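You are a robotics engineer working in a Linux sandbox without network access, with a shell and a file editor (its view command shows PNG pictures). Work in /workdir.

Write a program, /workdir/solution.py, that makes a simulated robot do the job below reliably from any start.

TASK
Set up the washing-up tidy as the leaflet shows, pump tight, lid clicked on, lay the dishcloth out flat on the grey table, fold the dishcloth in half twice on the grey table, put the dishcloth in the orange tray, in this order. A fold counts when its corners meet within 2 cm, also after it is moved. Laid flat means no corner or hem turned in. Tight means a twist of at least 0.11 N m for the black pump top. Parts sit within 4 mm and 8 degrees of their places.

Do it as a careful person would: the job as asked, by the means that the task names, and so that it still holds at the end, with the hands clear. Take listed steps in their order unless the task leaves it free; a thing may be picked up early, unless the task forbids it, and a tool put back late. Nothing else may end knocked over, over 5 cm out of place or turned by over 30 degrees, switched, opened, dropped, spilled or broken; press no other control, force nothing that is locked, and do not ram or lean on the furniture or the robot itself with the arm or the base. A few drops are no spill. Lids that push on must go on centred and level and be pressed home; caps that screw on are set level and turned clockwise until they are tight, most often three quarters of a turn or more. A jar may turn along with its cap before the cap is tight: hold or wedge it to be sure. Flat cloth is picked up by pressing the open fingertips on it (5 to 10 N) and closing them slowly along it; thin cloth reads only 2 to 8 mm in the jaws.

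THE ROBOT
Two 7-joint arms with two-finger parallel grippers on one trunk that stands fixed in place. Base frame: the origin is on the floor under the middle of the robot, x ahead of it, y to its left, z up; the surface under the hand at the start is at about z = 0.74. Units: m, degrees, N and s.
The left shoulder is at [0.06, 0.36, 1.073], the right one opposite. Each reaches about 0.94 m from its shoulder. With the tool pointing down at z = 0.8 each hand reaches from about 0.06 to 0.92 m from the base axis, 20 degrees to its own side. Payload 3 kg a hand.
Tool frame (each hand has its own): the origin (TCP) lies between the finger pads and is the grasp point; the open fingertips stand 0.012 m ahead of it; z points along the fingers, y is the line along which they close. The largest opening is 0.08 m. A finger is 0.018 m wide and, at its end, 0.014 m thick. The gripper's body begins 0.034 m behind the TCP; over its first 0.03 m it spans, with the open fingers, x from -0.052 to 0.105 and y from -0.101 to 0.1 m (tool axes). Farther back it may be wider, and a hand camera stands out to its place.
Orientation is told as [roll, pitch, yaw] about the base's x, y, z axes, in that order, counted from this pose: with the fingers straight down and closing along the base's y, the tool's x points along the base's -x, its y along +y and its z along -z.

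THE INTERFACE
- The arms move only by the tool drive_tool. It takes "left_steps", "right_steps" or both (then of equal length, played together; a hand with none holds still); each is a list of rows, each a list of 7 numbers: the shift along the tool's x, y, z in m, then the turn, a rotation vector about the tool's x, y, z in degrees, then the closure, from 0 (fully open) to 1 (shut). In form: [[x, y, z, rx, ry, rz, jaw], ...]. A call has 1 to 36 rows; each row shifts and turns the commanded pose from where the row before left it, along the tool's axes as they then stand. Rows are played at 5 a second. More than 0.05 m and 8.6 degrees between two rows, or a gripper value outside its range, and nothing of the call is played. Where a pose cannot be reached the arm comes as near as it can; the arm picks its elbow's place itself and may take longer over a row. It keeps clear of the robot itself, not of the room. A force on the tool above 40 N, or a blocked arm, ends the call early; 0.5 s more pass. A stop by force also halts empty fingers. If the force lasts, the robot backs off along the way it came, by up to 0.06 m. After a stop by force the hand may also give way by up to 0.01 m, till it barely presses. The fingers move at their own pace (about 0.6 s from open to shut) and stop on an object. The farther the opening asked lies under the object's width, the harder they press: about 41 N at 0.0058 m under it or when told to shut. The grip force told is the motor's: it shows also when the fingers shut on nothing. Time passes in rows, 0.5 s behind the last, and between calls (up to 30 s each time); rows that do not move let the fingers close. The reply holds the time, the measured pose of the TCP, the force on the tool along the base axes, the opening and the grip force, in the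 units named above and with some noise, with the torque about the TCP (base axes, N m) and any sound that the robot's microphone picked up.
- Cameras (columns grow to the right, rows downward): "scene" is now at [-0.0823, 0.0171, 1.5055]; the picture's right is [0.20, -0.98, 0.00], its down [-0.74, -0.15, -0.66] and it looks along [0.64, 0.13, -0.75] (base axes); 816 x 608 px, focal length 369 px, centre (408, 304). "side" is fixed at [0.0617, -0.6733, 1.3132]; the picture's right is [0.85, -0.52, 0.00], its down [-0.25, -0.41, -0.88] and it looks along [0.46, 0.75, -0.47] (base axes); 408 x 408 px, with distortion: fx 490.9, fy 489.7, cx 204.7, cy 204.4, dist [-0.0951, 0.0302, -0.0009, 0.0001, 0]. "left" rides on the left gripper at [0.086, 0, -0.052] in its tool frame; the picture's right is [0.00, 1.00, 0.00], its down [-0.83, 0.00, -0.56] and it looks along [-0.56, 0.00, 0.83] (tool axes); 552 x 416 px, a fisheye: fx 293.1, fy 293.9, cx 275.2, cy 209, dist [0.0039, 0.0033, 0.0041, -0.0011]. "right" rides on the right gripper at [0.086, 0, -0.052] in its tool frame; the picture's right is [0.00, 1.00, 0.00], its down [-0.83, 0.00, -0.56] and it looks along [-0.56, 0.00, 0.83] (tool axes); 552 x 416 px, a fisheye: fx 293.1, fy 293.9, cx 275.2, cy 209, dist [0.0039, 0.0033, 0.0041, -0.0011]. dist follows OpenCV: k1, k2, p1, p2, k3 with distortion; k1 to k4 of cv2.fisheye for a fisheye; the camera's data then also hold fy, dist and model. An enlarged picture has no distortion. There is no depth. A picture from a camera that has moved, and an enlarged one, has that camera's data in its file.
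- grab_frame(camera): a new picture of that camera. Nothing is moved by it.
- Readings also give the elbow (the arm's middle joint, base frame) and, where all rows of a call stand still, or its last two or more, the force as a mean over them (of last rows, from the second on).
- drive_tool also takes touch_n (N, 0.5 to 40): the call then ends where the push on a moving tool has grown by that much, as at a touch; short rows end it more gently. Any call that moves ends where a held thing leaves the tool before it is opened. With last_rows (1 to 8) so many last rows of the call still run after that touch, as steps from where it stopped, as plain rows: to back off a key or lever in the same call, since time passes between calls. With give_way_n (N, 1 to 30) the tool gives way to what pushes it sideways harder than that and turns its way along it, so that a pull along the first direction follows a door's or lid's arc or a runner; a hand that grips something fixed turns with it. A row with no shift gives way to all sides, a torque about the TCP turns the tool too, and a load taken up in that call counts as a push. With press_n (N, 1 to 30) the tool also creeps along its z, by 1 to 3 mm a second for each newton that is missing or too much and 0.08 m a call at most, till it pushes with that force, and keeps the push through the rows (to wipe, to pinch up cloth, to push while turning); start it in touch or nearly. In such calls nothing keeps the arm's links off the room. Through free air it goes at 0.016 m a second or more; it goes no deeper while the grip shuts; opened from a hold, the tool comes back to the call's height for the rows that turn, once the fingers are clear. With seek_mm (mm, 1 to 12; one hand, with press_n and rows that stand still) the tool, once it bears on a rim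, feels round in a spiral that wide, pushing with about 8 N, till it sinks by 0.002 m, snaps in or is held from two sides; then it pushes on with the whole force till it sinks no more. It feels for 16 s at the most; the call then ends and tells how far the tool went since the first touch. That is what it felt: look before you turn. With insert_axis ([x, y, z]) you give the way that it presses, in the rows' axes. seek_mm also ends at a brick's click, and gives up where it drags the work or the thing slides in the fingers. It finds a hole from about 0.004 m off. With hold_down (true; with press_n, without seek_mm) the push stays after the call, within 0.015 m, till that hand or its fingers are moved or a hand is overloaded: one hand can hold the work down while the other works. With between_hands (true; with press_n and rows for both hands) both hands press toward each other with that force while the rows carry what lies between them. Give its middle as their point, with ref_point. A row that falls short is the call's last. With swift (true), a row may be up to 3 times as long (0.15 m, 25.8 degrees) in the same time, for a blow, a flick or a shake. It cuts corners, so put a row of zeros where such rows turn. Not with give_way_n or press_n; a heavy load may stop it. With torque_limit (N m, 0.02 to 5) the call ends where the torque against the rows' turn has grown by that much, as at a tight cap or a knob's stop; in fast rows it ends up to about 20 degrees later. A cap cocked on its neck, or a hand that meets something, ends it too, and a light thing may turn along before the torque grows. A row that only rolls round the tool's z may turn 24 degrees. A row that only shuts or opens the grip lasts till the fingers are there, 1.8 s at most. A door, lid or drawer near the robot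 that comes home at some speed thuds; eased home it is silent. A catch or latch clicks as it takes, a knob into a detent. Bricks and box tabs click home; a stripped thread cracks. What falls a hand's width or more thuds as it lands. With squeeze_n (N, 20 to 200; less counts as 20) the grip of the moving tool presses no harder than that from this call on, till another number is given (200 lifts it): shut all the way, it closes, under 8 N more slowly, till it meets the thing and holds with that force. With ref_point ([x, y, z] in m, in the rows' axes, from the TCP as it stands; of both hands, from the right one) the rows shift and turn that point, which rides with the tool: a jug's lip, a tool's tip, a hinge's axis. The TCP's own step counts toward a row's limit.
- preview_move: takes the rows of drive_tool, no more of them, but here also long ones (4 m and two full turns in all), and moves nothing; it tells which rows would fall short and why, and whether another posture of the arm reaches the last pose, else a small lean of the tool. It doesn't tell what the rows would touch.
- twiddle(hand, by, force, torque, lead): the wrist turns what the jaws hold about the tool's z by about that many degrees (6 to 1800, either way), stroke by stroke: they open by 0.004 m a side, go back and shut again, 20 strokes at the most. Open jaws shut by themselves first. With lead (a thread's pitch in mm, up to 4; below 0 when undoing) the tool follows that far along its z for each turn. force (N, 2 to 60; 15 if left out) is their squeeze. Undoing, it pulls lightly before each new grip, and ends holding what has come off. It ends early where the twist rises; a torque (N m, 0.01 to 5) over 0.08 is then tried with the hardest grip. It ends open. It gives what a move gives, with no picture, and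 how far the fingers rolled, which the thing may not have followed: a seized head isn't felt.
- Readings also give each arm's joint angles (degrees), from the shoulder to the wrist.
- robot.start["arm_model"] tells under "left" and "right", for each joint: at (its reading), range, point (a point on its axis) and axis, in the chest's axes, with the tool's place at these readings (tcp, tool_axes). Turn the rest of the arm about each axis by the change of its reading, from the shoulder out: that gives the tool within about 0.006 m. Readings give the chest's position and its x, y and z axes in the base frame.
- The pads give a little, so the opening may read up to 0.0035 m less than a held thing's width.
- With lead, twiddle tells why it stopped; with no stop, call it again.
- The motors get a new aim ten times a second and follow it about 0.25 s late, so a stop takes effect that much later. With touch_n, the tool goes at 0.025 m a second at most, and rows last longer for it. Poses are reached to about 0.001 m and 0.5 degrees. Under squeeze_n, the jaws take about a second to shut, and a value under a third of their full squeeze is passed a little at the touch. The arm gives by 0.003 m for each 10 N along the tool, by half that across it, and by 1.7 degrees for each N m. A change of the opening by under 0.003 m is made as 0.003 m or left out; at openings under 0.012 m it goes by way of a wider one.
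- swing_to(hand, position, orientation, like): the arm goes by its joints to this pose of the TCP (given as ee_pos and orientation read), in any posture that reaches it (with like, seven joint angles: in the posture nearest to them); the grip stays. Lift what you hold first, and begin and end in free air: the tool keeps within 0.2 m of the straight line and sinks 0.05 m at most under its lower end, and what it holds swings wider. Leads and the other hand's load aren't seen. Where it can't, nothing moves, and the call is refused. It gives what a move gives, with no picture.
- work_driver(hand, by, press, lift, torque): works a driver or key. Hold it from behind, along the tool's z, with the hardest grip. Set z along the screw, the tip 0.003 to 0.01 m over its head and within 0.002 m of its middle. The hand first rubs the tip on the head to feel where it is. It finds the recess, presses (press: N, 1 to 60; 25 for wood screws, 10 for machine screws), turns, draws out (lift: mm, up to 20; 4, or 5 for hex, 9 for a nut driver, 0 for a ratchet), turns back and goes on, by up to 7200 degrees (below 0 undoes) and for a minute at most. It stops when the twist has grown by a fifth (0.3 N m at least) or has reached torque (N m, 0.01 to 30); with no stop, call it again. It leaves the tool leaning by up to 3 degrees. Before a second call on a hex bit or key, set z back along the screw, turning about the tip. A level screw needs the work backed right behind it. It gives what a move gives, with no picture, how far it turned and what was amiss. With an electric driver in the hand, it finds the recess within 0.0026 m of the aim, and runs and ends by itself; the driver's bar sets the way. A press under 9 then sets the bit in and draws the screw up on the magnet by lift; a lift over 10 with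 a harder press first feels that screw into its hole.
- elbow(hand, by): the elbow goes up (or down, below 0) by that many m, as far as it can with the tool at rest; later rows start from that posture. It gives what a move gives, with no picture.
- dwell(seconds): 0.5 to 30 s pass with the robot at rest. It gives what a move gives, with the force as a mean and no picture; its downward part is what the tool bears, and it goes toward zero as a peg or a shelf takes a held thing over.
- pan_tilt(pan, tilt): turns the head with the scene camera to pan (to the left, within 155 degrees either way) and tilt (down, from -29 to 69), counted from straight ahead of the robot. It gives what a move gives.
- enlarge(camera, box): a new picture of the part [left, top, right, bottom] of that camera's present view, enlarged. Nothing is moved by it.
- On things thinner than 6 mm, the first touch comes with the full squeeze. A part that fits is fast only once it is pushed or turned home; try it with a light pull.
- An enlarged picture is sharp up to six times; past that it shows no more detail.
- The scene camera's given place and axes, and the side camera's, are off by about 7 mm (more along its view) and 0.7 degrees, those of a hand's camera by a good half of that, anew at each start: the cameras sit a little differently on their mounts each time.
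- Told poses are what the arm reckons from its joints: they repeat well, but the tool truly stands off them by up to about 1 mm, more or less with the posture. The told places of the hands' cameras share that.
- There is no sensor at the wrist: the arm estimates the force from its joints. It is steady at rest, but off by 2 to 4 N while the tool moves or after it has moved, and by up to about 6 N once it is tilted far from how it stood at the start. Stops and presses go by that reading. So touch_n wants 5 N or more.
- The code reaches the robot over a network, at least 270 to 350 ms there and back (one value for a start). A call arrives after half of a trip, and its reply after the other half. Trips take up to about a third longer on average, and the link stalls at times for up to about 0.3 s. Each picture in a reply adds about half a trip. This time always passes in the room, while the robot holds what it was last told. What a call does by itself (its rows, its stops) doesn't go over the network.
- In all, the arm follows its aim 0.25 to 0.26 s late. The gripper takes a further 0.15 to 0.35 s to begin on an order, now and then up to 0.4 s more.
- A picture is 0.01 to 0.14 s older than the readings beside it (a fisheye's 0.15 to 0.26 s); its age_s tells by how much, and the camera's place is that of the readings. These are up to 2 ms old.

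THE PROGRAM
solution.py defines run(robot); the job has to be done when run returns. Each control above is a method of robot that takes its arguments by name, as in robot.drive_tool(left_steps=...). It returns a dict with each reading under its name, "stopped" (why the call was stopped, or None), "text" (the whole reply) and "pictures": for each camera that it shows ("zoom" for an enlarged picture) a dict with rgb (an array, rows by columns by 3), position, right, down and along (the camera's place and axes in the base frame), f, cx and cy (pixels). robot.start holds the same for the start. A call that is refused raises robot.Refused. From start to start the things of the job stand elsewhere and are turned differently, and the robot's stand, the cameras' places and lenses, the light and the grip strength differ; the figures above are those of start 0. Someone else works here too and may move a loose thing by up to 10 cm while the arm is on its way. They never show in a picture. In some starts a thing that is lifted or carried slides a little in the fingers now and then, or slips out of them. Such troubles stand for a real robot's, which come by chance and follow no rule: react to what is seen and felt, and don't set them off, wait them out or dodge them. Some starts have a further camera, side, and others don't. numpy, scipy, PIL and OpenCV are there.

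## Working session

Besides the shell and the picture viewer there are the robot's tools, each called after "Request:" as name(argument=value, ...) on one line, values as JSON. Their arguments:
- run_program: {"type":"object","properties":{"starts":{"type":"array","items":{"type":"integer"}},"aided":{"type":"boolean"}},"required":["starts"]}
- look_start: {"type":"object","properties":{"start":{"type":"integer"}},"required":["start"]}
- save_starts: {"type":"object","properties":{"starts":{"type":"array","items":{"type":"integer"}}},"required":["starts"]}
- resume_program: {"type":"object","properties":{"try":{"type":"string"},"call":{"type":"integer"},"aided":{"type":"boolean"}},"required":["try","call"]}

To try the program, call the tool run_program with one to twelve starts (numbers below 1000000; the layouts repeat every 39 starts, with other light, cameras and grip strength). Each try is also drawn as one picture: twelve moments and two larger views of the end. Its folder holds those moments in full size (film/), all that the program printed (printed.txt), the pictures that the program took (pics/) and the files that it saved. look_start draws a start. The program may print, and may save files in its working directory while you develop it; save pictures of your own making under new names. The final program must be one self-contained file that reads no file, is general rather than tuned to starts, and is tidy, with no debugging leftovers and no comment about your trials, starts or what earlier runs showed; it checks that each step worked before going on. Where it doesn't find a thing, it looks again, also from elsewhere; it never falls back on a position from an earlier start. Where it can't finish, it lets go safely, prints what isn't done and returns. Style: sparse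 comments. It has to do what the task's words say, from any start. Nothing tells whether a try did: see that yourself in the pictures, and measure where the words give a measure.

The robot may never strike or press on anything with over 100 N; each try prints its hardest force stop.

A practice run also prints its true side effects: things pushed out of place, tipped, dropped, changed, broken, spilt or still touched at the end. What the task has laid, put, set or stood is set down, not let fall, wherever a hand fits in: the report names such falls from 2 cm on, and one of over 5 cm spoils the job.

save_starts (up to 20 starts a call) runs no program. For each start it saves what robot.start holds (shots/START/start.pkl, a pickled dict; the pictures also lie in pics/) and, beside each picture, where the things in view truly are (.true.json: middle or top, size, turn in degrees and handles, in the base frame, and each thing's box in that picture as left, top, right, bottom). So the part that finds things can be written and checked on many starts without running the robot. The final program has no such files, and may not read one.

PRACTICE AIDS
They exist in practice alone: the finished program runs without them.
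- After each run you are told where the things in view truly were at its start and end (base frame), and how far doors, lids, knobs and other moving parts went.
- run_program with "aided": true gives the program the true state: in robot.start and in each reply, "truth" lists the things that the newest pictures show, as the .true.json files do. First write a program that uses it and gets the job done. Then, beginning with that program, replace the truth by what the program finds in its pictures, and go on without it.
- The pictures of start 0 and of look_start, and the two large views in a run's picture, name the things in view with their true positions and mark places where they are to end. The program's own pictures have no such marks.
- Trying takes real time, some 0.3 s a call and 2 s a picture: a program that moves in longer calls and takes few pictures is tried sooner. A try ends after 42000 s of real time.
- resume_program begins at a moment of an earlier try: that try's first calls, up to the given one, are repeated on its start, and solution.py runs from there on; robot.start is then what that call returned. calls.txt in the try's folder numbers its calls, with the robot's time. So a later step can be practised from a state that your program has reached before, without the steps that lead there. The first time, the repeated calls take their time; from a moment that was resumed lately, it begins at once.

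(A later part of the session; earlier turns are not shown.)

```bash
cd /workdir; head -c 9000 runs/046_start246/log.txt | cut -c1-200; ls runs/046_start246
```

```text
  #1 t2.5 swing  R[0.3996,-0.4798,1.1] o[-0.2,0.0,0.1] F[1.5,0.9,-0.3] T[0.11,0.2,-0.09] g0.0800  
  #2 t4.8 swing  L[0.5382,0.2842,1.1595] o[-0.1,21.9,-15.1] F[1.4,0.5,1.5] T[-0.02,0.02,0.04] g0.0800  
  #3 t-1.0 enlar {'camera': 'left', 'box': [110, 0, 440, 295]}   {'1.20 times; it has an f, cx and cy of its own': ''}
edges 0.4440 0.5465
  #4 t7.2 swing  L[0.6621,0.3039,1.1631] o[-0.2,12.1,-30.0] F[-1.5,0.9,0.2] T[-0.09,-0.15,0.09] g0.0800  
  #5 t-1.0 enlar {'camera': 'left', 'box': [110, 0, 440, 295]}   {'1.20 times; it has an f, cx and cy of its own': ''}
  #6 t10.9 swing  L[0.6482,0.2656,1.1221] o[0.1,6.9,49.9] F[1.1,2.5,0.8] T[-0.24,0.09,0.2] g0.0800  
  #7 t-1.0 enlar {'camera': 'left', 'box': [110, 0, 440, 295]}   {'1.20 times; it has an f, cx and cy of its own': ''}
  #8 t16.5 swing  L[0.6775,0.3024,1.124] o[0.2,11.9,-119.9] F[0.2,0.5,-0.2] T[-0.11,0.02,0.09] g0.0800  
  #9 t-1.0 enlar {'camera': 'left', 'box': [110, 0, 440, 295]}   {'1.20 times; it has an f, cx and cy of its own': ''}
   guesses [('base', np.float32(0.66)), ('base', np.float32(0.3))]
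   SEEN base fit 1.09 at [0.8479 0.3229 0.74  ] yaw -101 err [-5.1 -1.1] true yaw -102 tilt 0 foot 0.740
   SEEN bottle fit 1.08 at [0.7368 0.1982 0.74  ] yaw 0 err [5.8 2.2] true yaw -6 tilt 0 foot 0.740
   SEEN dish fit 0.94 at [0.6065 0.4325 0.74  ] yaw 0 err [ 2.5 -4.5] true yaw -142 tilt 0 foot 0.740
   SEEN tin fit 0.73 at [0.7004 0.2801 0.74  ] yaw 0 err [5.4 2.1] true yaw 84 tilt 0 foot 0.740
   SEEN lid fit 1.01 at [0.6949 0.4157 0.74  ] yaw 0 err [-5.1 -2.3] true yaw 18 tilt 0 foot 0.740
   SEEN block fit 1.54 at [0.5658 0.2445 0.74  ] yaw 72 err [4.8 2.5] true yaw -108 tilt 0 foot 0.740
   SEEN brush fit 0.96 at [0.515  0.3357 0.74  ] yaw 0 err [ 3.  -3.3] true yaw 118 tilt 0 foot 0.740
   SEEN pump fit 1.05 at [0.4595 0.4116 0.776 ] yaw 48 err [ 3.  -5.5] true yaw 133 tilt 90 foot 0.728
mount [ 1.5799  2.9688  0.4398  0.0129  0.4274 -0.0598] rms 0.35 trusted 21.0
   guesses [('base', np.float32(1.14)), ('base', np.float32(0.46))]
   SEEN base fit 1.89 at [0.853  0.3259 0.74  ] yaw -102 err [-0.   1.9] true yaw -102 tilt 0 foot 0.740
   SEEN bottle fit 1.58 at [0.7315 0.1969 0.74  ] yaw 0 err [0.5 0.9] true yaw -6 tilt 0 foot 0.740
   SEEN dish fit 1.98 at [0.6038 0.4379 0.74  ] yaw 0 err [-0.2  0.9] true yaw -142 tilt 0 foot 0.740
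   SEEN tin fit 1.99 at [0.6946 0.2783 0.74  ] yaw 0 err [-0.4  0.3] true yaw 84 tilt 0 foot 0.740
   SEEN lid fit 2.08 at [0.6996 0.4186 0.74  ] yaw 0 err [-0.4  0.6] true yaw 18 tilt 0 foot 0.740
   SEEN block fit 2.13 at [0.561  0.2424 0.74  ] yaw 73 err [-0.   0.4] true yaw -108 tilt 0 foot 0.740
   SEEN brush fit 1.34 at [0.5119 0.3401 0.74  ] yaw 0 err [-0.1  1.1] true yaw 118 tilt 0 foot 0.740
   SEEN pump fit 1.72 at [0.4503 0.4186 0.757 ] yaw 42 err [-0.7  0.7] true yaw 133 tilt 90 foot 0.728
edges 0.4395 0.5510
  #10 t45.5 swing  L[0.6174,-0.1075,1.1541] o[0.0,2.0,-45.0] F[0.2,1.8,-1.3] T[-0.1,0.05,0.21] g0.0800  
  #11 t-1.0 enlar {'camera': 'left', 'box': [110, 0, 440, 295]}   {'1.20 times; it has an f, cx and cy of its own': ''}
   SEEN tray fit 1.15 at [ 0.6606 -0.2065  0.74  ] yaw 86 err [0.6 1.5] true yaw -94 tilt 0 foot 0.740
  #12 t49.3 swing  L[0.6843,-0.0072,1.1294] o[0.1,22.0,-104.9] F[-0.3,0.5,1.2] T[-0.19,-0.1,0.17] g0.0800  
  #13 t-1.0 enlar {'camera': 'left', 'box': [110, 0, 440, 295]}   {'1.20 times; it has an f, cx and cy of its own': ''}
CLOTH 1 share 0.21 open 0.20 top 79 (711   38  1) (708  -50 25) (737  -59 20) (767  116  5) | 91 31 178 96 max 178 
PLAN bottle 3.4 10.0 0.069 room 0.0028 0.0330
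PLAN bottle 2.6 10.0 0.074 room 0.0072 0.0289
PLAN bottle 2.6 -10.0 0.074 room 0.0072 0.0476
  #14 t52.8 drive[1]  L[0.6842,-0.0075,1.1295] o[0.1,22.0,-104.8] F[-0.2,0.6,0.9] T[-0.19,-0.1,0.17] g0.0701  
  #15 t55.1 swing  L[0.731,0.197,0.9346] o[0.0,-10.2,-119.9] F[-0.4,-1.1,0.3] T[0.12,-0.05,0.13] g0.0701  
  #16 t58.1 drive[2] {'touch_n': 8} L[0.7315,0.1969,0.8844] o[-0.2,-10.1,-119.9] F[1.9,2.0,0.9] T[-0.17,0.15,0.34] g0.0701  
  #17 t-1.0 grab_ {'camera': 'left'}   
   SEEN bottle fit 1.68 at [0.731  0.1969 0.74  ] yaw 0 moved [-0.5  0. ] err [0.  0.9] true yaw -6 tilt 0 foot 0.740
  #18 t59.8 drive[1]  L[0.7306,0.1965,0.874] o[-0.1,-10.1,-119.9] F[0.0,0.8,1.7] T[-0.06,-0.03,0.05] g0.0701  
  #19 t63.0 drive[2] {'touch_n': 8} L[0.7311,0.1969,0.8141] o[-0.2,-10.1,-119.9] F[0.4,1.0,3.4] T[-0.06,-0.01,0.35] g0.0701  
  #20 t65.0 drive[1]  L[0.7311,0.1969,0.8142] o[-0.2,-10.1,-119.9] F[0.5,1.2,3.3] T[-0.06,0.0,0.35] g0.0489  
   gap 0.0489
  #21 t67.1 drive[6]  L[0.7307,0.1975,0.934] o[-0.2,-10.1,-119.9] F[0.6,0.3,-0.9] T[0.03,0.01,0.02] g0.0489  
  #22 t69.6 swing  L[0.8665,0.3947,0.934] o[-0.2,-9.9,-50.1] F[-1.3,0.3,-0.5] T[0.02,-0.15,0.13] g0.0489  
  #23 t-1.0 grab_ {'camera': 'left'}   
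   SEEN base fit 1.15 at [0.8523 0.3248 0.74  ] yaw -102 moved [-0.7 -1.1] err [-0.7  0.8] true yaw -102 tilt 0 foot 0.740
   SEEN bottle well fit 0.91 at [0.8667 0.3932 0.74  ] yaw 0 moved [ 0.2 -0.1] err [-0.9  0.8] true yaw -102 tilt 0 foot 0.740
  #24 t71.5 drive[1]  L[0.8668,0.3936,0.9343] o[0.1,-10.2,-50.1] F[0.4,1.5,0.0] T[-0.25,0.05,0.16] g0.0489  
  #25 t76.1 drive[4] {'touch_n': 8} L[0.8664,0.3934,0.8418] o[0.1,-10.2,-50.1] F[-0.5,0.9,2.4] T[0.03,-0.04,0.18] g0.0489  
  #26 t78.5 drive[6] {'touch_n': 6} L[0.867,0.3937,0.8204] o[0.1,-10.1,-50.1] F[-0.1,1.1,1.1] T[-0.02,0.04,0.18] g0.0489 STOP:row 6 (left hand): touch 
   short by 0.0004
  #27 t79.5 drive[1]  L[0.867,0.3936,0.8204] o[0.1,-10.2,-50.1] F[0.2,1.1,1.6] T[-0.03,0.06,0.18] g0.0489  
  #28 t81.0 drive[1]  L[0.8661,0.3934,0.8203] o[0.1,-10.2,-50.1] F[0.3,0.7,0.5] T[-0.02,0.07,0.1] g0.0598  
  #29 t82.7 drive[4]  L[0.8659,0.3931,0.9331] o[0.1,-10.1,-50.1] F[0.0,0.0,1.2] T[0.05,0.03,0.11] g0.0598  
  #30 t-1.0 grab_ {'camera': 'left'}   
   SEEN bottle fit 1.69 at [0.8658 0.3933 0.746 ] yaw 70 moved [-0.3 -0.1] err [-0.2  0.3] true yaw 64 tilt 0 foot 0.746
  #31 t84.8 drive[1]  L[0.8658,0.3928,0.9336] o[0.1,-10.2,-50.1] F[0.1,-0.4,1.7] T[0.17,-0.03,0.22] g0.0598  
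  #32 t88.1 swing  L[0.5042,0.4627,0.894] o[0.0,30.1,-47.5] F[3.3,0.0,-0.5] T[0.25,0.24,0.19] g0.0598  
  #33 t91.0 drive[2] {'touch_n': 8} L[0.5049,0.4625,0.8437] o[0.0,30.1,-47.5] F[-0.2,-0.5,2.3] T[0.03,-0.14,0.19] g0.0598  
  #34 t-1.0 grab_ {'camera': 'left'}   
   SEEN pump fit 1.93 at [0.4516 0.4173 0.757 ] yaw 43 moved [ 1.3 -1.3] err [ 0.  -0.2] true yaw 133 tilt 90 foot 0.728
  #35 t92.9 drive[1]  L[0.5048,0.4624,0.8335] o[0.0,30.2,-46.6] F[0.3,-0.1,2.3] T[-0.02,-0.22,0.22] g0.0598  
  #36 t96.2 drive[3] {'touch_n': 8} L[0.5053,0.4625,0.774] o[0.0,30.1,-46.7] F[0.8,-1.1,1.3] T[0.07,-0.06,0.31] g0.0598  
  #37 t98.3 drive[1]  L[0.5052,0.4625,0.7741] o[0.0,30.1,-46.7] F[0.8,-1.1,1.5] T[0.07,-0.06,0.31] g0.0391  
   gap 0.0391
  #38 t100.4 drive[6]  L[0.5052,0.4626,0.8938] o[-0.1,30.1,-46.7] F[-0.4,0.6,-1.9] T[-0.01,-0.15,-0.08] g0.0391  
PLAN relay 0.04
  #39 t103.9 swing  L[0.5318,0.0482,0.8933] o[0.1,30.0,-149.9] F[0.9,1.7,2.1] T[-0.14,0.33,0.0] g0.0389  
PLAN set down [0.5321 0.0486 0.7738] 2.6
  #40 t109.2 drive[4] {'touch_n': 8} L[0.5318,0.0481,0.7859] o[0.1,30.1,-150.0] F[0.6,0.6,2.1] T[-0.1,0.33,0.19] g0.0389  
  #41 t110.9 drive[4] {'touch_n': 6} L[0.5315,0.0488,0.7747] o[0.0,30.0,-150.0] F[0.7,-0.1,0.9] T[-0.17,0.18,0.16] g0.0389 STOP:row 4 (left hand): touch 
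   short by 0.0009
  #42 t112.0 drive[1]  L[0.5324,0.049,0.7764] o[0.0,30.1,-150.0] F[0.9,0.8,-0.8] T[-0.13,0.11,0.1] g0.0389  
  #43 t113.5 drive[1]  L[0.5324,0.049,0.7763] o[0.0,30.1,-150.0] F[0.9,0.6,-0.8] T[-0.1,0.1,0.1] g0.0499  
  #44 t115.2 drive[4]  L[0.5326,0.0493,0.8944] o[0.0,30.0,-150.0] F[-0.1,0.2,0.0] T[0.03,-0.01,-0.04] g0.0499  
  #45 t118.9 swing  L[0.7213,0.3308,1.1594] o[0.0,21.9,30.1] F[0.3,-0.2,0.1] T[0.13,-0.06,-0.04] g0.0499  
  #46 t-1.0 enlar {'camera': 'left', 'box': [110, 0, 440, 295]}   {'1.20 times; it has an f, cx and cy of its own': ''}
  #47 t122.4 swing  L[0.6627,0.2617,1.1219] o[-0.2,7.0,80.0] F[0.5,1.4,0.1] T[-0.02,0.06,0.19] g0.0499  
  #48 t-1.0 enlar {'camera': 'left', 'box': [110, 0, 440, 295]}   {'1.20 times; it has an f, cx and cy of its own': ''}
  #49 t128.7 swing  L[0.673,0.3068,1.1246] o[0.0,12.1,-120.2] F[-1.1,1.9,0.8] T[-0.17,-0.12,-0.04] g0.0499  
  #50 t-1.0 enlar {'camera': 'left', 'box': [110, 0, 440, 295]}   {'1.20 times; it has an f, cx and cy of its own': ''}
   guesses [('base', np.float32(0.99)), ('base', np.float32(0.99))]
   SEEN base fit 2.53 at [0.8529 0.3257 0.74  ] yaw -102 err [-0.1  1.7] true yaw -102 tilt 0 foot 0.740
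   SEEN dish fit 1.83 at [0.6036 0.4382 0.74  ] yaw 0 err [-0.4  1.2] true yaw -142 tilt 0 foot 0.740
   SEEN tin fit 1.93 at [0.6946 0.2783 0.74  ] yaw 0 err [-0.4  0.3] true yaw 84 tilt 0 foot 0.740
   SEEN lid fit 2.05 at [0.6996 0.4187 0.74  ] yaw 0 err [-0.4  0.7] true yaw 18 tilt 0 foot 0.740
   SEEN block fit 2.05 at [0.5607 0.2424 0.74  ] yaw 73 err [-0.3  0.4] true yaw -108 tilt 0 foot 0.740
   SEEN brush fit 1.28 at [0.5118 0.3402 0.74  ] y
calls.txt
film
film.png
log.txt
pics
printed.txt
rec.pkl
sights.pkl
solution.py
top01.jpg
```

```bash
cd /workdir; tail -c +9000 runs/046_start246/log.txt | head -c 4500 | cut -c1-220; echo; echo ======; sed -n 423,460p runs/046_start236/log.txt | cut -c1-220
```

```text
yaw 0 err [-0.2  1.2] true yaw 118 tilt 0 foot 0.740
   guesses [('pump', np.float32(1.05)), ('pump', np.float32(1.34)), ('pump', np.float32(0.94)), ('pump', np.float32(1.13)), ('pump head', np.float32(0.08)), ('pump head', np.float32(0.12)), ('pump head', np.float32(0.12)
   SEEN pump fit 1.41 at [0.5014 0.1026 0.776 ] yaw -59 err [-0.5 -0.3] true yaw -31 tilt 107 foot 0.727
PLAN pump 3.9 -55.0 0.062 room 0.0032 0.0250
  #51 t140.9 drive[1]  L[0.673,0.3068,1.1246] o[0.0,12.1,-120.1] F[-1.2,1.4,0.9] T[-0.12,-0.11,-0.05] g0.0539  
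  #52 t144.2 swing  L[0.532,0.0519,0.8779] o[0.2,52.4,-58.4] F[1.8,0.2,0.2] T[0.28,0.04,0.26] g0.0539  
  #53 t147.1 drive[2] {'touch_n': 8} L[0.532,0.0522,0.8277] o[0.0,52.4,-58.6] F[1.2,-2.1,2.2] T[0.06,-0.13,0.21] g0.0539  
  #54 t-1.0 grab_ {'camera': 'left'}   
   SEEN pump fit 1.91 at [0.5018 0.1033 0.776 ] yaw -59 moved [0.5 0.7] err [-0.4  0. ] true yaw -31 tilt 107 foot 0.727
  #55 t149.2 drive[1]  L[0.5321,0.0521,0.8176] o[0.1,52.3,-59.3] F[-0.2,0.0,1.7] T[-0.01,-0.12,0.03] g0.0539  
  #56 t152.4 drive[2] {'touch_n': 8} L[0.5319,0.0524,0.7577] o[0.1,52.3,-59.3] F[1.0,-0.3,1.3] T[0.01,-0.11,0.26] g0.0539  
  #57 t154.6 drive[1]  L[0.5319,0.0524,0.7578] o[0.1,52.3,-59.3] F[0.9,-0.5,1.5] T[0.0,-0.12,0.25] g0.0331  
   gap 0.0331
  #58 t156.9 drive[6]  L[0.5316,0.0527,0.8774] o[0.1,52.2,-59.4] F[0.7,-1.3,-0.6] T[0.3,-0.04,-0.03] g0.0000 STOP:row 6 (left hand): the held thing left the tool 
TROUBLE the pump has slipped
  #59 t158.0 drive[1]  L[0.5317,0.0526,0.8771] o[0.1,52.3,-59.3] F[0.8,-1.4,-0.4] T[0.29,-0.05,-0.04] g0.0000  {'heard': 'thud, thud'}
  #60 t159.0 drive[1]  L[0.5317,0.0526,0.8771] o[0.1,52.2,-59.3] F[0.7,-1.2,-0.6] T[0.29,-0.05,-0.04] g0.0000  
  #61 t160.7 drive[1]  L[0.5317,0.0526,0.8771] o[0.1,52.3,-59.3] F[0.8,-1.3,-0.7] T[0.31,-0.04,-0.03] g0.0800  
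  #62 t162.5 drive[4]  L[0.5319,0.0521,0.9403] o[0.1,52.1,-59.4] F[0.8,-0.7,-2.4] T[0.29,0.07,-0.01] g0.0800  
  #63 t165.0 swing  L[0.7214,0.331,1.1599] o[-0.1,22.1,30.1] F[-0.7,1.7,-0.6] T[-0.11,-0.15,0.17] g0.0800  
  #64 t-1.0 enlar {'camera': 'left', 'box': [110, 0, 440, 295]}   {'1.20 times; it has an f, cx and cy of its own': ''}
  #65 t168.4 swing  L[0.6623,0.2613,1.1218] o[0.1,7.2,80.1] F[2.0,1.2,2.2] T[-0.04,0.22,0.12] g0.0800  
  #66 t-1.0 enlar {'camera': 'left', 'box': [110, 0, 440, 295]}   {'1.20 times; it has an f, cx and cy of its own': ''}
  #67 t174.7 swing  L[0.6729,0.307,1.1243] o[0.1,12.0,-119.9] F[1.5,1.5,0.0] T[-0.21,0.14,0.02] g0.0800  
  #68 t-1.0 enlar {'camera': 'left', 'box': [110, 0, 440, 295]}   {'1.20 times; it has an f, cx and cy of its own': ''}
   guesses [('base', np.float32(0.99)), ('base', np.float32(0.99))]
   SEEN base fit 2.54 at [0.8529 0.3258 0.74  ] yaw -102 err [-0.1  1.8] true yaw -102 tilt 0 foot 0.740
   SEEN dish fit 1.86 at [0.6038 0.4384 0.74  ] yaw 0 err [-0.2  1.4] true yaw -142 tilt 0 foot 0.740
   SEEN tin fit 1.94 at [0.6946 0.2782 0.74  ] yaw 0 err [-0.4  0.2] true yaw 84 tilt 0 foot 0.740
   SEEN lid fit 2.06 at [0.6997 0.4185 0.74  ] yaw 0 err [-0.3  0.5] true yaw 18 tilt 0 foot 0.740
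   SEEN block fit 2.04 at [0.5607 0.2425 0.74  ] yaw 73 err [-0.3  0.5] true yaw -108 tilt 0 foot 0.740
   SEEN brush fit 1.28 at [0.5117 0.3403 0.74  ] yaw 0 err [-0.3  1.3] true yaw 118 tilt 0 foot 0.740
   guesses [('pump', np.float32(0.64)), ('pump', np.float32(0.6)), ('pump', np.float32(0.64)), ('pump', np.float32(0.65)), ('pump head', np.float32(0.09)), ('pump head', np.float32(0.11)), ('pump head', np.float32(0.11))
   SEEN pump fit 0.69 at [0.467 0.241 0.776] yaw -114 err [ 107.4 -187.5] true yaw -33 tilt 108 foot -0.013
  #69 t187.9 swing  L[0.6852,0.0929,1.1596] o[0.1,21.9,-74.8] F[0.0,-0.5,0.5] T[0.01,0.03,0.03] g0.0800  
  #70 t-1.0 enlar {'camera': 'left', 'box': [110, 0, 440, 295]}   {'1.20 times; it has an f, cx and cy of its own': ''}
  #71 t191.7 swing  L[0.6303,0.1407,1.1223] o[-0.3,7.1,15.1] F[2.1,-1.2,0.0] T[0.28,0.23,0.17] g0.0800  
  #72 t-1.0 enlar {'camera': 'left', 'box': [110, 0, 440, 295]}   {'1.20 times; it has an f, cx and cy of its own': ''}
  #73 t195.5 swing  L[0.6687,0.1576,1.1246] o[-0.1,12.1,-80.0] F[-1.4,-0.1,1.7] T[0.03,-0.15,0.07] g0.0800  
  #74 t-1.0 enlar {'camera': 'left', 'box': [110, 0, 440, 295]}   {'1.20 times; it has an f, cx and cy of its own': ''}
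   guesses [('pump', np.float32(0.63)), ('pump', np.flo

======
PLAN tin 2.0 0.0 0.052 room 0.0110 0.0285
PLAN tin 1.8 0.0 0.062 room 0.0210 0.0292
  #281 t624.7 drive[1]  L[0.6622,0.3358,0.9123] o[-0.1,-0.1,-130.1] F[0.6,1.1,-0.3] T[-0.04,0.09,-0.23] g0.0634  
  #282 t628.2 swing  L[0.6087,0.3745,0.9474] o[0.2,0.0,-20.0] F[-0.7,0.0,0.5] T[0.03,0.03,-0.5] g0.0634  
  #283 t631.5 swing  L[0.5557,0.4724,0.9218] o[-0.2,0.1,90.2] F[-1.8,2.1,-0.3] T[-0.12,-0.3,-0.03] g0.0634  
  #284 t634.4 drive[2] {'touch_n': 8} L[0.5559,0.4725,0.8719] o[-0.1,0.1,90.1] F[-0.5,0.1,2.2] T[0.01,0.0,-0.15] g0.0634  
  #285 t-1.0 grab_ {'camera': 'left'}   
   SEEN tin fit 1.05 at [0.5557 0.4735 0.74  ] yaw 0 moved [-0.2  1.2] err [-0.3  0.5] true yaw -24 tilt 0 foot 0.740
  #286 t636.1 drive[1]  L[0.5562,0.4741,0.8616] o[-0.1,0.1,90.1] F[-0.6,1.5,1.1] T[-0.31,-0.01,-0.02] g0.0634  
  #287 t639.4 drive[3] {'touch_n': 8} L[0.5554,0.4741,0.8021] o[-0.2,0.1,90.1] F[-0.5,-1.0,1.7] T[0.09,-0.11,-0.07] g0.0634  
  #288 t641.3 drive[1]  L[0.5554,0.4742,0.8021] o[-0.2,0.1,90.1] F[-0.4,-1.0,1.6] T[0.09,-0.1,-0.07] g0.0439  
   gap 0.0439
  #289 t643.1 drive[6]  L[0.5559,0.4738,0.8942] o[0.1,0.1,90.0] F[-1.5,0.8,1.7] T[0.07,-0.13,-0.38] g0.0043 STOP:row 5 (left hand): the held thing left the tool 
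TROUBLE the tin has slipped
  #290 t644.1 drive[1]  L[0.5559,0.474,0.894] o[0.0,0.0,90.0] F[-1.3,0.8,2.0] T[0.05,-0.11,-0.35] g0.0000  
  #291 t645.2 drive[1]  L[0.5559,0.474,0.894] o[0.0,0.0,90.0] F[-1.3,0.8,2.0] T[0.06,-0.11,-0.34] g0.0000  
  #292 t647.1 drive[1]  L[0.5559,0.474,0.894] o[0.0,0.0,90.0] F[-1.3,0.8,2.1] T[0.05,-0.1,-0.34] g0.0799  
  #293 t648.5 drive[3]  L[0.5564,0.474,0.9405] o[0.0,0.0,90.0] F[-1.7,0.7,1.4] T[-0.28,-0.07,-0.35] g0.0799  
  #294 t651.0 swing  L[0.5729,0.3278,1.1594] o[-0.1,22.0,29.7] F[-0.4,0.5,0.3] T[-0.1,0.13,-0.12] g0.0799  
  #295 t-1.0 enlar {'camera': 'left', 'box': [110, 0, 440, 295]}   {'1.20 times; it has an f, cx and cy of its own': ''}
  #296 t653.5 swing  L[0.495,0.2673,1.1221] o[-0.3,6.9,50.1] F[0.5,0.2,1.0] T[-0.04,0.18,-0.23] g0.0799  
  #297 t-1.0 enlar {'camera': 'left', 'box': [110, 0, 440, 295]}   {'1.20 times; it has an f, cx and cy of its own': ''}
  #298 t658.9 swing  L[0.5246,0.3038,1.1248] o[0.1,11.9,-120.1] F[-2.9,-0.7,1.8] T[-0.04,-0.3,-0.22] g0.0799  
  #299 t-1.0 enlar {'camera': 'left', 'box': [110, 0, 440, 295]}   {'1.20 times; it has an f, cx and cy of its own': ''}
   guesses [('base', np.float32(0.85)), ('base', np.float32(0.85))]
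   SEEN base fit 2.17 at [0.6632 0.3386 0.74  ] yaw -96 err [ 0.2 -0.4] true yaw -96 tilt 0 foot 0.740
   guesses [('tin', np.float32(0.29)), ('tin', np.float32(0.3)), ('lying tin', np.float32(0.85)), ('lying tin', np.float32(0.29)), ('lying tin', np.float32(0.28)), ('lying tin', np.float32(0.27)), ('lying tin', np.float3
   SEEN tin fit 1.55 at [0.5699 0.4748 0.762 ] yaw 13 err [-36.1  -8.2] true yaw -77 tilt 90 foot 0.731
   SEEN lid fit 2.15 at [0.3383 0.2529 0.74  ] yaw 0 err [ 1.3 -0.1] true yaw -122 tilt 0 foot 0.740
   SEEN block fit 2.32 at [0.5386 0.3714 0.74  ] yaw 12 err [ 0.6 -0.6] true yaw -78 tilt 0 foot 0.740
  #300 t670.3 swing  L[0.5906,0.4259,1.032] o[-0.2,22.0,-105.2] F[-3.2,1.0,1.0] T[-0.16,-0.34,-0.54] g0.0799  
  #301 t-1.0 enlar {'camera': 'left', 'box': [110, 0, 440, 295]}   {'1.20 times; it has an f, cx and cy of its own': ''}
   SEEN tin fit 9.00 at [0.5703 0.4745 0.762 ] yaw 13 err [-35.7  -8.5] true yaw -77 tilt 90 foot 0.731
  #302 t676.7 swing  L[0.5129,0.4216,0.9599] o[0.1,-23.2,33.4] F[-2.4,-0.6,0.5] T[0.19,-0.24,-0.19] g0.0799  
  #303 t-1.0 enlar {'camera': 'left', 'box': [110, 0, 440, 295]}   {'1.20 times; it has an f, cx and cy of its own': ''}
   mouth light -0.47 at 193 facing 0.58
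TROUBLE the tin cannot be reached
  #304 t678.4 drive[1]  L[0.513,0.4215,0.9599] o[0.1,-23.2,33.3] F[-2.4,-0.6,0.6] T[0.18,-0.23,-0.19] g0.0799  
```

```bash
cd /workdir; grep -nE "TROUBLE|FAILED|relay|set down|twist [0-9.-]+$|spout|REFUSED|DONE|force|STOP:stopped" runs/046_start242/log.txt | grep -v "stroke late" | cut -c1-260 | head -60; echo; grep -nE "TROUBLE|FAILED|relay|set down|twist [0-9.-]+$|spout|REFUSED|DONE|force|STOP:stopped|guesses" runs/046_start243/log.txt | grep -v "stroke late" | cut -c1-260 | head -60
```

```text
87:  #49 t119.2 drive[5] {'press_n': 8} L[0.5809,0.4333,0.8478] o[0.0,-54.9,-155.9] F[0.0,2.1,8.2] T[-0.2,-0.09,-0.03] g0.0330  {'mean force': [0.21, 1.94, 7.38]}
180:   twist 0.15
188:   spout off -65
216:   spout off 15
229:   spout off 0
298:TROUBLE the tin has slipped
333:   REFUSED it found no way there; nothing moved
334:   REFUSED it found no way there; nothing moved
335:   REFUSED it found no way there; nothing moved
336:   REFUSED it found no way there; nothing moved
337:   REFUSED it found no way there; nothing moved
338:   REFUSED it found no way there; nothing moved
339:   REFUSED it found no way there; nothing moved
340:   REFUSED it found no way there; nothing moved
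341:   REFUSED it found no way there; nothing moved
342:   REFUSED it found no way there; nothing moved
343:   REFUSED it found no way there; nothing moved
344:   REFUSED it found no way there; nothing moved
345:   REFUSED it found no way there; nothing moved
346:   REFUSED it found no way there; nothing moved
347:   REFUSED it found no way there; nothing moved
348:   REFUSED it found no way there; nothing moved
349:   REFUSED it found no way there; nothing moved
350:   REFUSED it found no way there; nothing moved
351:   REFUSED it found no way there; nothing moved
352:   REFUSED it found no way there; nothing moved
353:   REFUSED it found no way there; nothing moved
354:   REFUSED it found no way there; nothing moved
355:   REFUSED it found no way there; nothing moved
356:   REFUSED it found no way there; nothing moved
357:   REFUSED it found no way there; nothing moved
358:   REFUSED it found no way there; nothing moved
359:   REFUSED it found no way there; nothing moved
360:   REFUSED it found no way there; nothing moved
361:   REFUSED it found no way there; nothing moved
362:   REFUSED it found no way there; nothing moved
363:   REFUSED it found no way there; nothing moved
364:   REFUSED it found no way there; nothing moved
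365:   REFUSED it found no way there; nothing moved
366:   REFUSED it found no way there; nothing moved
367:   REFUSED it found no way there; nothing moved
368:   REFUSED it found no way there; nothing moved
369:   REFUSED it found no way there; nothing moved
370:   REFUSED it found no way there; nothing moved
371:   REFUSED it found no way there; nothing moved
372:   REFUSED it found no way there; nothing moved
373:TROUBLE there is no free way for the left arm
412:   REFUSED it found no way there; nothing moved
413:   REFUSED it found no way there; nothing moved
414:   REFUSED it found no way there; nothing moved
415:   REFUSED it found no way there; nothing moved
416:   REFUSED it found no way there; nothing moved
417:   REFUSED it found no way there; nothing moved
418:   REFUSED it found no way there; nothing moved
419:   REFUSED it found no way there; nothing moved
420:   REFUSED it found no way there; nothing moved
421:   REFUSED it found no way there; nothing moved
422:   REFUSED it found no way there; nothing moved
423:   REFUSED it found no way there; nothing moved
424:   REFUSED it found no way there; nothing moved

11:   guesses [('base', np.float32(0.98)), ('base', np.float32(0.45))]
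21:   guesses [('base', np.float32(1.28)), ('base', np.float32(0.52))]
72:PLAN relay 0.006
74:PLAN set down [0.4553 0.1517 0.7599] 2.6
87:   guesses [('base', np.float32(1.13)), ('base', np.float32(1.13))]
94:   guesses [('pump', np.float32(1.25)), ('pump', np.float32(1.65)), ('pump', np.float32(1.01)), ('pump', np.float32(1.34)), ('pump head', np.float32(0.07)), ('pump head', np.float32(0.07)), ('pump head', np.float32(0.07)), ('pump head', np.float32(0.06)), (
133:  #82 t203.9 drive[5] {'press_n': 8} L[0.807,0.292,0.8486] o[0.3,-55.5,-38.1] F[-2.3,1.4,9.3] T[0.24,-0.01,-0.09] g0.0330  {'mean force': [-1.84, 1.51, 7.28]}
194:  #132 t306.7 drive[2]  L[0.8086,0.2907,0.85] o[0.1,-0.2,-30.3] F[-0.6,2.1,-0.8] T[-0.17,-0.02,0.06] g0.0328 STOP:row 2 (left hand): the force on the tool passed its limit at 40 N (the readings are from after the stop) {'stops so far': '1, the hardest at 4
230:   twist 0.13
238:   spout off -81
261:   spout off 15
274:   spout off 0
312:  #221 t468.7 swing  L[0.646,0.3926,0.9428] o[0.3,-10.0,25.8] F[-0.3,1.8,-2.1] T[-0.01,-0.06,0.18] g0.0000 STOP:stopped (left hand): the held thing left the tool {'heard': 'thud', 'stops so far': '1, the hardest at 40 N'}
313:TROUBLE the left arm was stopped: stopped (left hand): the held thing left the tool; the commanded pose is now the measured one
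324:   guesses [('base', np.float32(0.69)), ('base', np.float32(0.69))]
329:   guesses [('brush', np.float32(0.58)), ('brush', np.float32(0.41)), ('lying brush', np.float32(0.6)), ('lying brush', np.float32(0.59))]
337:   guesses [('brush', np.float32(0.51)), ('brush', np.float32(0.44)), ('lying brush', np.float32(0.64)), ('lying brush', np.float32(0.62))]
345:   guesses [('brush', np.float32(0.62)), ('brush', np.float32(0.39)), ('lying brush', np.float32(0.64)), ('lying brush', np.float32(0.62))]
347:FAILED cannot find the brush
```

```bash
cd /workdir; grep -v "REFUSED" runs/046_start242/log.txt | sed -n 290,340p | cut -c1-250; echo ...; grep -nE "passed its limit|blocked" runs/046_start242/log.txt | cut -c1-300; grep -nE "TROUBLE|DONE" runs/046_start242/log.txt | cut -c1-200
```

```text
  #207 t424.4 drive[2] {'touch_n': 8} L[0.4902,0.3354,0.8722] o[-0.1,-0.2,69.8] F[1.2,-1.0,1.5] T[0.07,0.4,0.14] g0.0640  
  #208 t-1.0 grab_ {'camera': 'left'}   
   SEEN tin fit 1.49 at [0.4898 0.3354 0.74  ] yaw 0 moved [-0.2  0. ] err [-0.2 -0.6] true yaw -170 tilt 0 foot 0.740
  #209 t426.0 drive[1]  L[0.4899,0.3353,0.8622] o[-0.1,-0.2,69.9] F[1.2,0.7,0.9] T[-0.14,0.35,-0.12] g0.0640  
  #210 t429.2 drive[3] {'touch_n': 8} L[0.4892,0.3352,0.8021] o[-0.1,-0.2,69.8] F[0.6,-0.1,1.7] T[0.14,0.3,0.06] g0.0640  
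  #211 t431.2 drive[1]  L[0.4892,0.3352,0.8021] o[-0.1,-0.2,69.8] F[0.9,-0.1,1.6] T[0.17,0.31,0.03] g0.0437  
   gap 0.0437
  #212 t433.1 drive[6]  L[0.4894,0.3354,0.9038] o[0.2,0.0,69.8] F[-0.4,1.3,0.0] T[-0.12,0.17,-0.11] g0.0000 STOP:row 6 (left hand): the held thing left the tool 
TROUBLE the tin has slipped
  #213 t434.2 drive[1]  L[0.4893,0.3353,0.904] o[0.2,0.1,69.8] F[-0.5,1.4,0.2] T[-0.13,0.16,-0.11] g0.0000  
  #214 t435.3 drive[1]  L[0.4892,0.3355,0.9049] o[0.2,0.1,69.8] F[-0.5,1.2,0.5] T[-0.17,0.15,-0.19] g0.0000  
  #215 t437.1 drive[1]  L[0.4893,0.3355,0.9049] o[0.2,0.1,69.8] F[-0.3,1.2,0.5] T[-0.17,0.17,-0.2] g0.0796  
  #216 t438.4 drive[2]  L[0.4888,0.3355,0.9398] o[0.2,0.1,69.8] F[1.7,0.1,0.2] T[0.01,0.35,-0.17] g0.0796  
  #217 t440.9 swing  L[0.5231,0.3794,1.1595] o[-0.2,22.1,29.8] F[0.8,-0.2,1.9] T[0.06,0.11,-0.13] g0.0796  
  #218 t-1.0 enlar {'camera': 'left', 'box': [110, 0, 440, 295]}   {'1.20 times; it has an f, cx and cy of its own': ''}
  #219 t443.4 swing  L[0.4448,0.3181,1.1219] o[-0.2,7.0,49.9] F[2.7,0.0,1.1] T[0.0,0.53,-0.19] g0.0796  
  #220 t-1.0 enlar {'camera': 'left', 'box': [110, 0, 440, 295]}   {'1.20 times; it has an f, cx and cy of its own': ''}
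  #221 t448.8 swing  L[0.4743,0.3555,1.1243] o[0.1,11.7,-120.0] F[1.2,-0.3,0.7] T[0.05,0.37,0.02] g0.0796  
  #222 t-1.0 enlar {'camera': 'left', 'box': [110, 0, 440, 295]}   {'1.20 times; it has an f, cx and cy of its own': ''}
   guesses [('base', np.float32(0.75)), ('base', np.float32(0.75))]
   SEEN base fit 1.93 at [0.5822 0.3628 0.74  ] yaw -88 err [-0.8  0.8] true yaw -89 tilt 0 foot 0.740
   guesses [('tin', np.float32(0.29)), ('tin', np.float32(0.29)), ('lying tin', np.float32(0.82)), ('lying tin', np.float32(0.34)), ('lying tin', np.float32(0.3)), ('lying tin', np.float32(0.4)), ('lying tin', np.float32(0.37)), ('lying tin', np.floa
   SEEN tin fit 1.50 at [0.4528 0.3436 0.762 ] yaw 169 err [36.8 -6.4] true yaw -100 tilt 90 foot 0.733
   SEEN lid fit 2.10 at [0.3353 0.5103 0.74  ] yaw 0 err [ 0.3 -0.7] true yaw -103 tilt 0 foot 0.740
   SEEN block fit 2.33 at [0.4807 0.4271 0.74  ] yaw 20 err [-0.3  0.1] true yaw -70 tilt 0 foot 0.740
  #223 t460.3 swing  L[0.4003,0.2927,1.0313] o[0.1,22.1,-105.1] F[2.0,0.8,1.4] T[0.07,0.6,0.03] g0.0796  
  #224 t-1.0 enlar {'camera': 'left', 'box': [110, 0, 440, 295]}   {'1.20 times; it has an f, cx and cy of its own': ''}
   SEEN tin fit 9.00 at [0.4531 0.3434 0.762 ] yaw 169 err [37.1 -6.6] true yaw -100 tilt 90 foot 0.733
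  #225 t465.7 swing  L[0.5147,0.4056,0.9602] o[0.0,-22.8,-151.2] F[1.1,-0.1,1.7] T[-0.16,0.17,-0.07] g0.0796  
  #226 t-1.0 enlar {'camera': 'left', 'box': [110, 0, 440, 295]}   {'1.20 times; it has an f, cx and cy of its own': ''}
   mouth light -0.31 at 349 facing 0.44
PLAN tin 8.2 65.0 0.052 room 0.0043 0.0246
PLAN tin 8.2 65.0 0.062 room 0.0073 0.0346
PLAN tin 8.6 65.0 0.052 room 0.0043 0.0246
PLAN tin 8.5 65.0 0.062 room 0.0073 0.0346
  #227 t470.8 drive[1]  L[0.5146,0.4054,0.9604] o[-0.1,-22.7,-151.1] F[1.0,-0.2,1.9] T[-0.15,0.16,-0.08] g0.0796  
  #228 t475.1 swing  L[0.3923,0.3552,0.8827] o[-0.2,-24.9,-11.0] F[1.9,-2.4,-0.7] T[0.42,0.3,-0.01] g0.0796  
  #229 t477.9 drive[2] {'touch_n': 8} L[0.3922,0.3555,0.8318] o[-0.1,-24.9,-11.1] F[-0.5,-2.7,0.7] T[0.35,0.18,0.15] g0.0796  
  #230 t479.0 drive[1]  L[0.3921,0.3552,0.8218] o[-0.2,-25.0,-11.0] F[-1.3,-1.6,0.5] T[0.22,0.17,-0.07] g0.0796  
  #231 t482.2 drive[3] {'touch_n': 8} L[0.3919,0.3556,0.7621] o[-0.2,-24.9,-11.0] F[0.4,0.7,2.2] T[0.06,0.24,-0.03] g0.0796  
  #232 t484.1 drive[1]  L[0.392,0.3556,0.7622] o[-0.1,-24.9,-11.1] F[0.5,0.8,2.3] T[0.08,0.26,-0.02] g0.0433  
   gap 0.0433
  #233 t486.1 drive[6]  L[0.3925,0.3555,0.8821] o[-0.1,-24.9,-11.0] F[1.0,0.4,-1.2] T[0.12,0.24,-0.19] g0.0433  
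TROUBLE there is no free way for the left arm
  #234 t503.1 drive[1]  L[0.3927,0.3556,0.8818] o[-0.2,-24.9,-11.0] F[0.9,0.1,-1.3] T[0.12,0.25,-0.2] g0.0433  
  #235 t504.1 drive[1]  L[0.3926,0.3553,0.9095] o[-0.1,-24.9,-11.1] F[1.2,-1.6,0.4] T[0.28,0.33,-0.06] g0.0433  
  #236 t505.4 swing  L[0.3924,0.3552,0.8818] o[-0.1,-24.9,-11.0] F[-0.3,-0.9,-1.1] T[0.22,0.1,0.18] g0.0433  
  #237 t510.6 drive[4] {'touch_n': 8} L[0.3921,0.3559,0.772] o[-0.2,-24.9,-11.1] F[1.9,-2.0,-0.4] T[0.31,0.47,0.14] g0.0433  
  #238 t512.3 drive[4] {'touch_n': 6} L[0.3918,0.3555,0.7618] o[-0.2,-24.9,-11.1] F[1.4,-2.4,-1.2] T[0.35,0.43,0.07] g0.0433 STOP:row 4 (left hand): touch 
   short by -0.0002
  #239 t513.4 drive[1]  L[0.3919,0.3554,0.7629] o[-0.1,-24.9,-11.1] F[1.7,-2.6,-1.4] T[0.36,0.42,-0.04] g0.0433  
...
671:  #367 t879.9 drive[1]  L[0.3347,0.5101,0.7696] o[-0.2,0.1,50.0] F[1.2,-0.2,0.5] T[0.04,0.39,0.07] g0.0757 STOP:row 1 (left hand): the force on the tool passed its limit at 40 N (the readings are from after the stop) {'stops so far': '1, the hardest at 40 N'}
886:  #529 t1286.9 drive[2]  L[0.4783,0.0898,0.7543] o[-0.1,-0.1,150.0] F[1.6,-0.8,3.1] T[-0.09,0.49,-0.03] g0.0300 R[0.2968,-0.1234,0.7542] o[0.1,0.2,90.1] F[1.2,-1.2,0.5] T[0.3,0.25,-0.01] g0.0301 STOP:row 2 (right hand): the force on the tool passed its limit at 73 N (the readings are from after 
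887:TROUBLE a hand was stopped: stopped in row 2 (right hand): the force on the tool passed its limit at 73 N (the readings are from after the stop); the commanded pose is now the measured one
927:  #561 t1367.6 drive[6]  L[0.48,0.0906,0.7544] o[0.1,-0.1,150.2] F[1.6,1.4,0.3] T[-0.18,0.48,-0.03] g0.0300 R[0.2981,-0.123,0.7547] o[0.1,-0.1,90.0] F[-0.1,-1.7,0.1] T[0.32,0.14,-0.09] g0.0300 STOP:row 6 (right hand): the force on the tool passed its limit at 53 N (the readings are from after th
928:TROUBLE a hand was stopped: stopped in row 6 (right hand): the force on the tool passed its limit at 53 N (the readings are from after the stop); the commanded pose is now the measured one
969:  #594 t1447.6 drive[33]  L[0.4795,0.0909,0.7541] o[0.0,0.1,150.2] F[0.9,1.6,2.7] T[-0.28,0.24,-0.16] g0.0300 R[0.2985,-0.1232,0.7541] o[0.1,0.0,90.2] F[-0.3,-1.2,-0.8] T[0.18,-0.03,-0.06] g0.0300 STOP:row 2 (right hand): the force on the tool passed its limit at 45 N (the readings are from afte
970:TROUBLE a hand was stopped: stopped in row 2 (right hand): the force on the tool passed its limit at 45 N (the readings are from after the stop); the commanded pose is now the measured one
1011:  #627 t1526.9 drive[33]  L[0.4797,0.0918,0.7542] o[0.1,0.0,149.9] F[1.9,-0.6,3.8] T[0.07,0.43,-0.02] g0.0300 R[0.2989,-0.124,0.754] o[0.1,0.0,89.9] F[0.5,-0.3,1.7] T[0.15,0.15,0.03] g0.0300 STOP:row 1 (right hand): the force on the tool passed its limit at 48 N (the readings are from after the
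1012:TROUBLE a hand was stopped: stopped in row 1 (right hand): the force on the tool passed its limit at 48 N (the readings are from after the stop); the commanded pose is now the measured one
298:TROUBLE the tin has slipped
373:TROUBLE there is no free way for the left arm
452:TROUBLE there is no free way for the left arm
532:TROUBLE there is no free way for the left arm
618:TROUBLE the tin has slipped
669:TROUBLE something is in the way
714:DONE setting up the tidy
887:TROUBLE a hand was stopped: stopped in row 2 (right hand): the force on the tool passed its limit at 73 N (the readings are from after the stop); the commanded pose is now the measured one
928:TROUBLE a hand was stopped: stopped in row 6 (right hand): the force on the tool passed its limit at 53 N (the readings are from after the stop); the commanded pose is now the measured one
970:TROUBLE a hand was stopped: stopped in row 2 (right hand): the force on the tool passed its limit at 45 N (the readings are from after the stop); the commanded pose is now the measured one
1012:TROUBLE a hand was stopped: stopped in row 1 (right hand): the force on the tool passed its limit at 48 N (the readings are from after the stop); the commanded pose is now the measured one
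1215:DONE laying out, folding and stowing the dishcloth
```

```bash
cd /workdir; sed -n 170,200p runs/046_start243/log.txt | cut -c1-200; ls runs/046_start243/film runs/046_start243/pics | head -60
```

```text
  #112 t263.4 drive[11]  L[0.8073,0.2916,0.8511] o[0.6,-0.4,-120.0] F[-3.5,-0.3,7.2] T[-0.09,-0.08,0.09] g0.0330  
   stroke late 0 turn 90 force 7 twist 0.09 z 0.8511
  #113 t265.5 drive[2]  L[0.8059,0.2929,0.8461] o[0.6,-0.5,-119.9] F[-2.0,0.5,0.8] T[-0.03,-0.15,0.1] g0.0800  
  #114 t268.7 drive[12]  L[0.8071,0.2911,0.852] o[0.1,0.0,-30.2] F[-0.4,1.6,2.1] T[-0.2,0.05,0.14] g0.0800  
  #115 t270.8 drive[1]  L[0.8067,0.2915,0.8507] o[0.0,0.1,-30.2] F[0.7,1.4,0.4] T[-0.15,0.12,0.16] g0.0330  
  #116 t272.0 drive[2]  L[0.8072,0.2915,0.8507] o[0.0,0.0,-30.2] F[-1.3,2.0,6.7] T[-0.16,0.15,0.13] g0.0330  
  #117 t275.1 drive[11]  L[0.8071,0.2908,0.85] o[0.1,0.1,-120.1] F[-0.8,0.5,3.5] T[-0.13,0.15,0.08] g0.0330  
   stroke late 0 turn 90 force 4 twist 0.08 z 0.8500
  #118 t277.1 drive[2]  L[0.8068,0.2919,0.8512] o[0.0,0.0,-120.1] F[0.3,1.7,-1.2] T[-0.11,0.16,0.06] g0.0800  
  #119 t280.4 drive[12]  L[0.8072,0.2918,0.8515] o[0.2,0.4,-30.2] F[1.2,2.0,1.9] T[-0.15,0.14,0.07] g0.0800  
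  #120 t282.2 drive[1]  L[0.807,0.2919,0.8512] o[0.2,0.4,-30.2] F[1.4,1.9,1.6] T[-0.17,0.14,0.07] g0.0330  
  #121 t283.4 drive[2]  L[0.8074,0.2917,0.8513] o[0.3,0.4,-30.2] F[-0.6,2.3,8.2] T[-0.17,0.21,0.06] g0.0330  
  #122 t286.4 drive[11]  L[0.8072,0.2912,0.8508] o[0.1,0.1,-119.9] F[0.2,1.1,6.9] T[0.05,0.07,0.03] g0.0330  
   stroke late 0 turn 90 force 7 twist 0.03 z 0.8508
  #123 t288.2 drive[2]  L[0.807,0.2916,0.8513] o[-0.1,0.1,-119.9] F[0.1,0.9,0.6] T[-0.04,0.04,0.07] g0.0800  
  #124 t291.4 drive[12]  L[0.8069,0.2917,0.8524] o[0.0,0.2,-30.3] F[1.0,0.5,-0.2] T[-0.05,0.01,0.11] g0.0800  
  #125 t293.2 drive[1]  L[0.8069,0.2919,0.8521] o[0.0,0.2,-30.4] F[1.4,0.7,-0.4] T[-0.04,0.04,0.09] g0.0330  
  #126 t294.4 drive[2]  L[0.8074,0.2912,0.8517] o[0.0,0.1,-30.3] F[-1.4,0.5,7.4] T[-0.03,0.07,0.11] g0.0330  
  #127 t297.4 drive[11]  L[0.808,0.2919,0.851] o[-0.1,-0.1,-119.9] F[-0.4,1.3,6.2] T[-0.06,0.1,0.15] g0.0330  
   stroke late 0 turn 90 force 6 twist 0.15 z 0.8510
  #128 t299.3 drive[2]  L[0.8068,0.2922,0.8509] o[-0.1,0.2,-120.3] F[0.5,0.6,0.0] T[0.02,0.0,0.18] g0.0800  
  #129 t302.5 drive[12]  L[0.8064,0.292,0.8521] o[0.0,0.2,-30.3] F[1.0,1.4,0.4] T[-0.09,0.1,0.11] g0.0800  
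  #130 t304.3 drive[1]  L[0.8064,0.292,0.852] o[0.1,0.3,-30.2] F[0.9,1.4,-0.2] T[-0.05,0.1,0.11] g0.0330  
  #131 t305.5 drive[2]  L[0.8082,0.2909,0.851] o[0.1,-0.2,-30.2] F[-3.0,0.8,13.0] T[-0.23,-0.02,0.01] g0.0330  
  #132 t306.7 drive[2]  L[0.8086,0.2907,0.85] o[0.1,-0.2,-30.3] F[-0.6,2.1,-0.8] T[-0.17,-0.02,0.06] g0.0328 STOP:row 2 (left hand): the force on the tool passed its limit at 40 N (the readings are fr
  #133 t308.0 drive[2]  L[0.8095,0.2905,0.8504] o[0.1,-0.5,-30.2] F[-6.0,2.5,14.9] T[-0.25,0.13,0.06] g0.0328  {'stops so far': '1, the hardest at 40 N'}
  #134 t311.1 drive[11]  L[0.8099,0.291,0.8496] o[0.1,0.1,-119.8] F[-6.2,1.4,14.4] T[-0.01,0.07,0.18] g0.0330  {'stops so far': '1, the hardest at 40 N'}
   stroke late 0 turn 90 force 14 twist 0.18 z 0.8496
  #135 t313.1 drive[2]  L[0.8074,0.2923,0.8507] o[0.1,-0.1,-120.3] F[-0.4,0.4,-1.4] T[-0.05,0.03,0.09] g0.0800  {'stops so far': '1, the hardest at 40 N'}
  #136 t316.4 drive[12]  L[0.8076,0.2923,0.8511] o[0.1,-0.1,-29.9] F[0.0,1.5,0.4] T[-0.06,0.03,0.13] g0.0800  {'stops so far': '1, the hardest at 40 N'}
  #137 t318.1 drive[1]  L[0.8075,0.2925,0.8509] o[0.1,0.0,-29.9] F[0.2,1.3,0.7] T[-0.04,0.02,0.13] g0.0328  {'stops so far': '1, the hardest at 40 N'}
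runs/046_start243/film:
00_0s.png
01_45s.png
02_68s.png
03_95s.png
04_125s.png
05_157s.png
06_197s.png
07_235s.png
08_297s.png
09_368s.png
10_435s.png
11_524s.png

runs/046_start243/pics:
000_left.json
000_left.png
000_right.json
000_right.png
000_scene.json
000_scene.png
000_side.json
000_side.png
004_zoom.json
004_zoom.png
006_zoom.json
006_zoom.png
009_zoom.json
009_zoom.png
012_zoom.json
012_zoom.png
015_zoom.json
015_zoom.png
017_zoom.json
017_zoom.png
022_left.json
022_left.png
030_left.json
030_left.png
039_left.json
039_left.png
044_left.json
044_left.png
060_zoom.json
060_zoom.png
062_zoom.json
062_zoom.png
065_zoom.json
065_zoom.png
070_left.json
070_left.png
078_left.json
078_left.png
109_left.json
109_left.png
114_left.json
114_left.png
117_left.json
117_left.png
198_left.json
```

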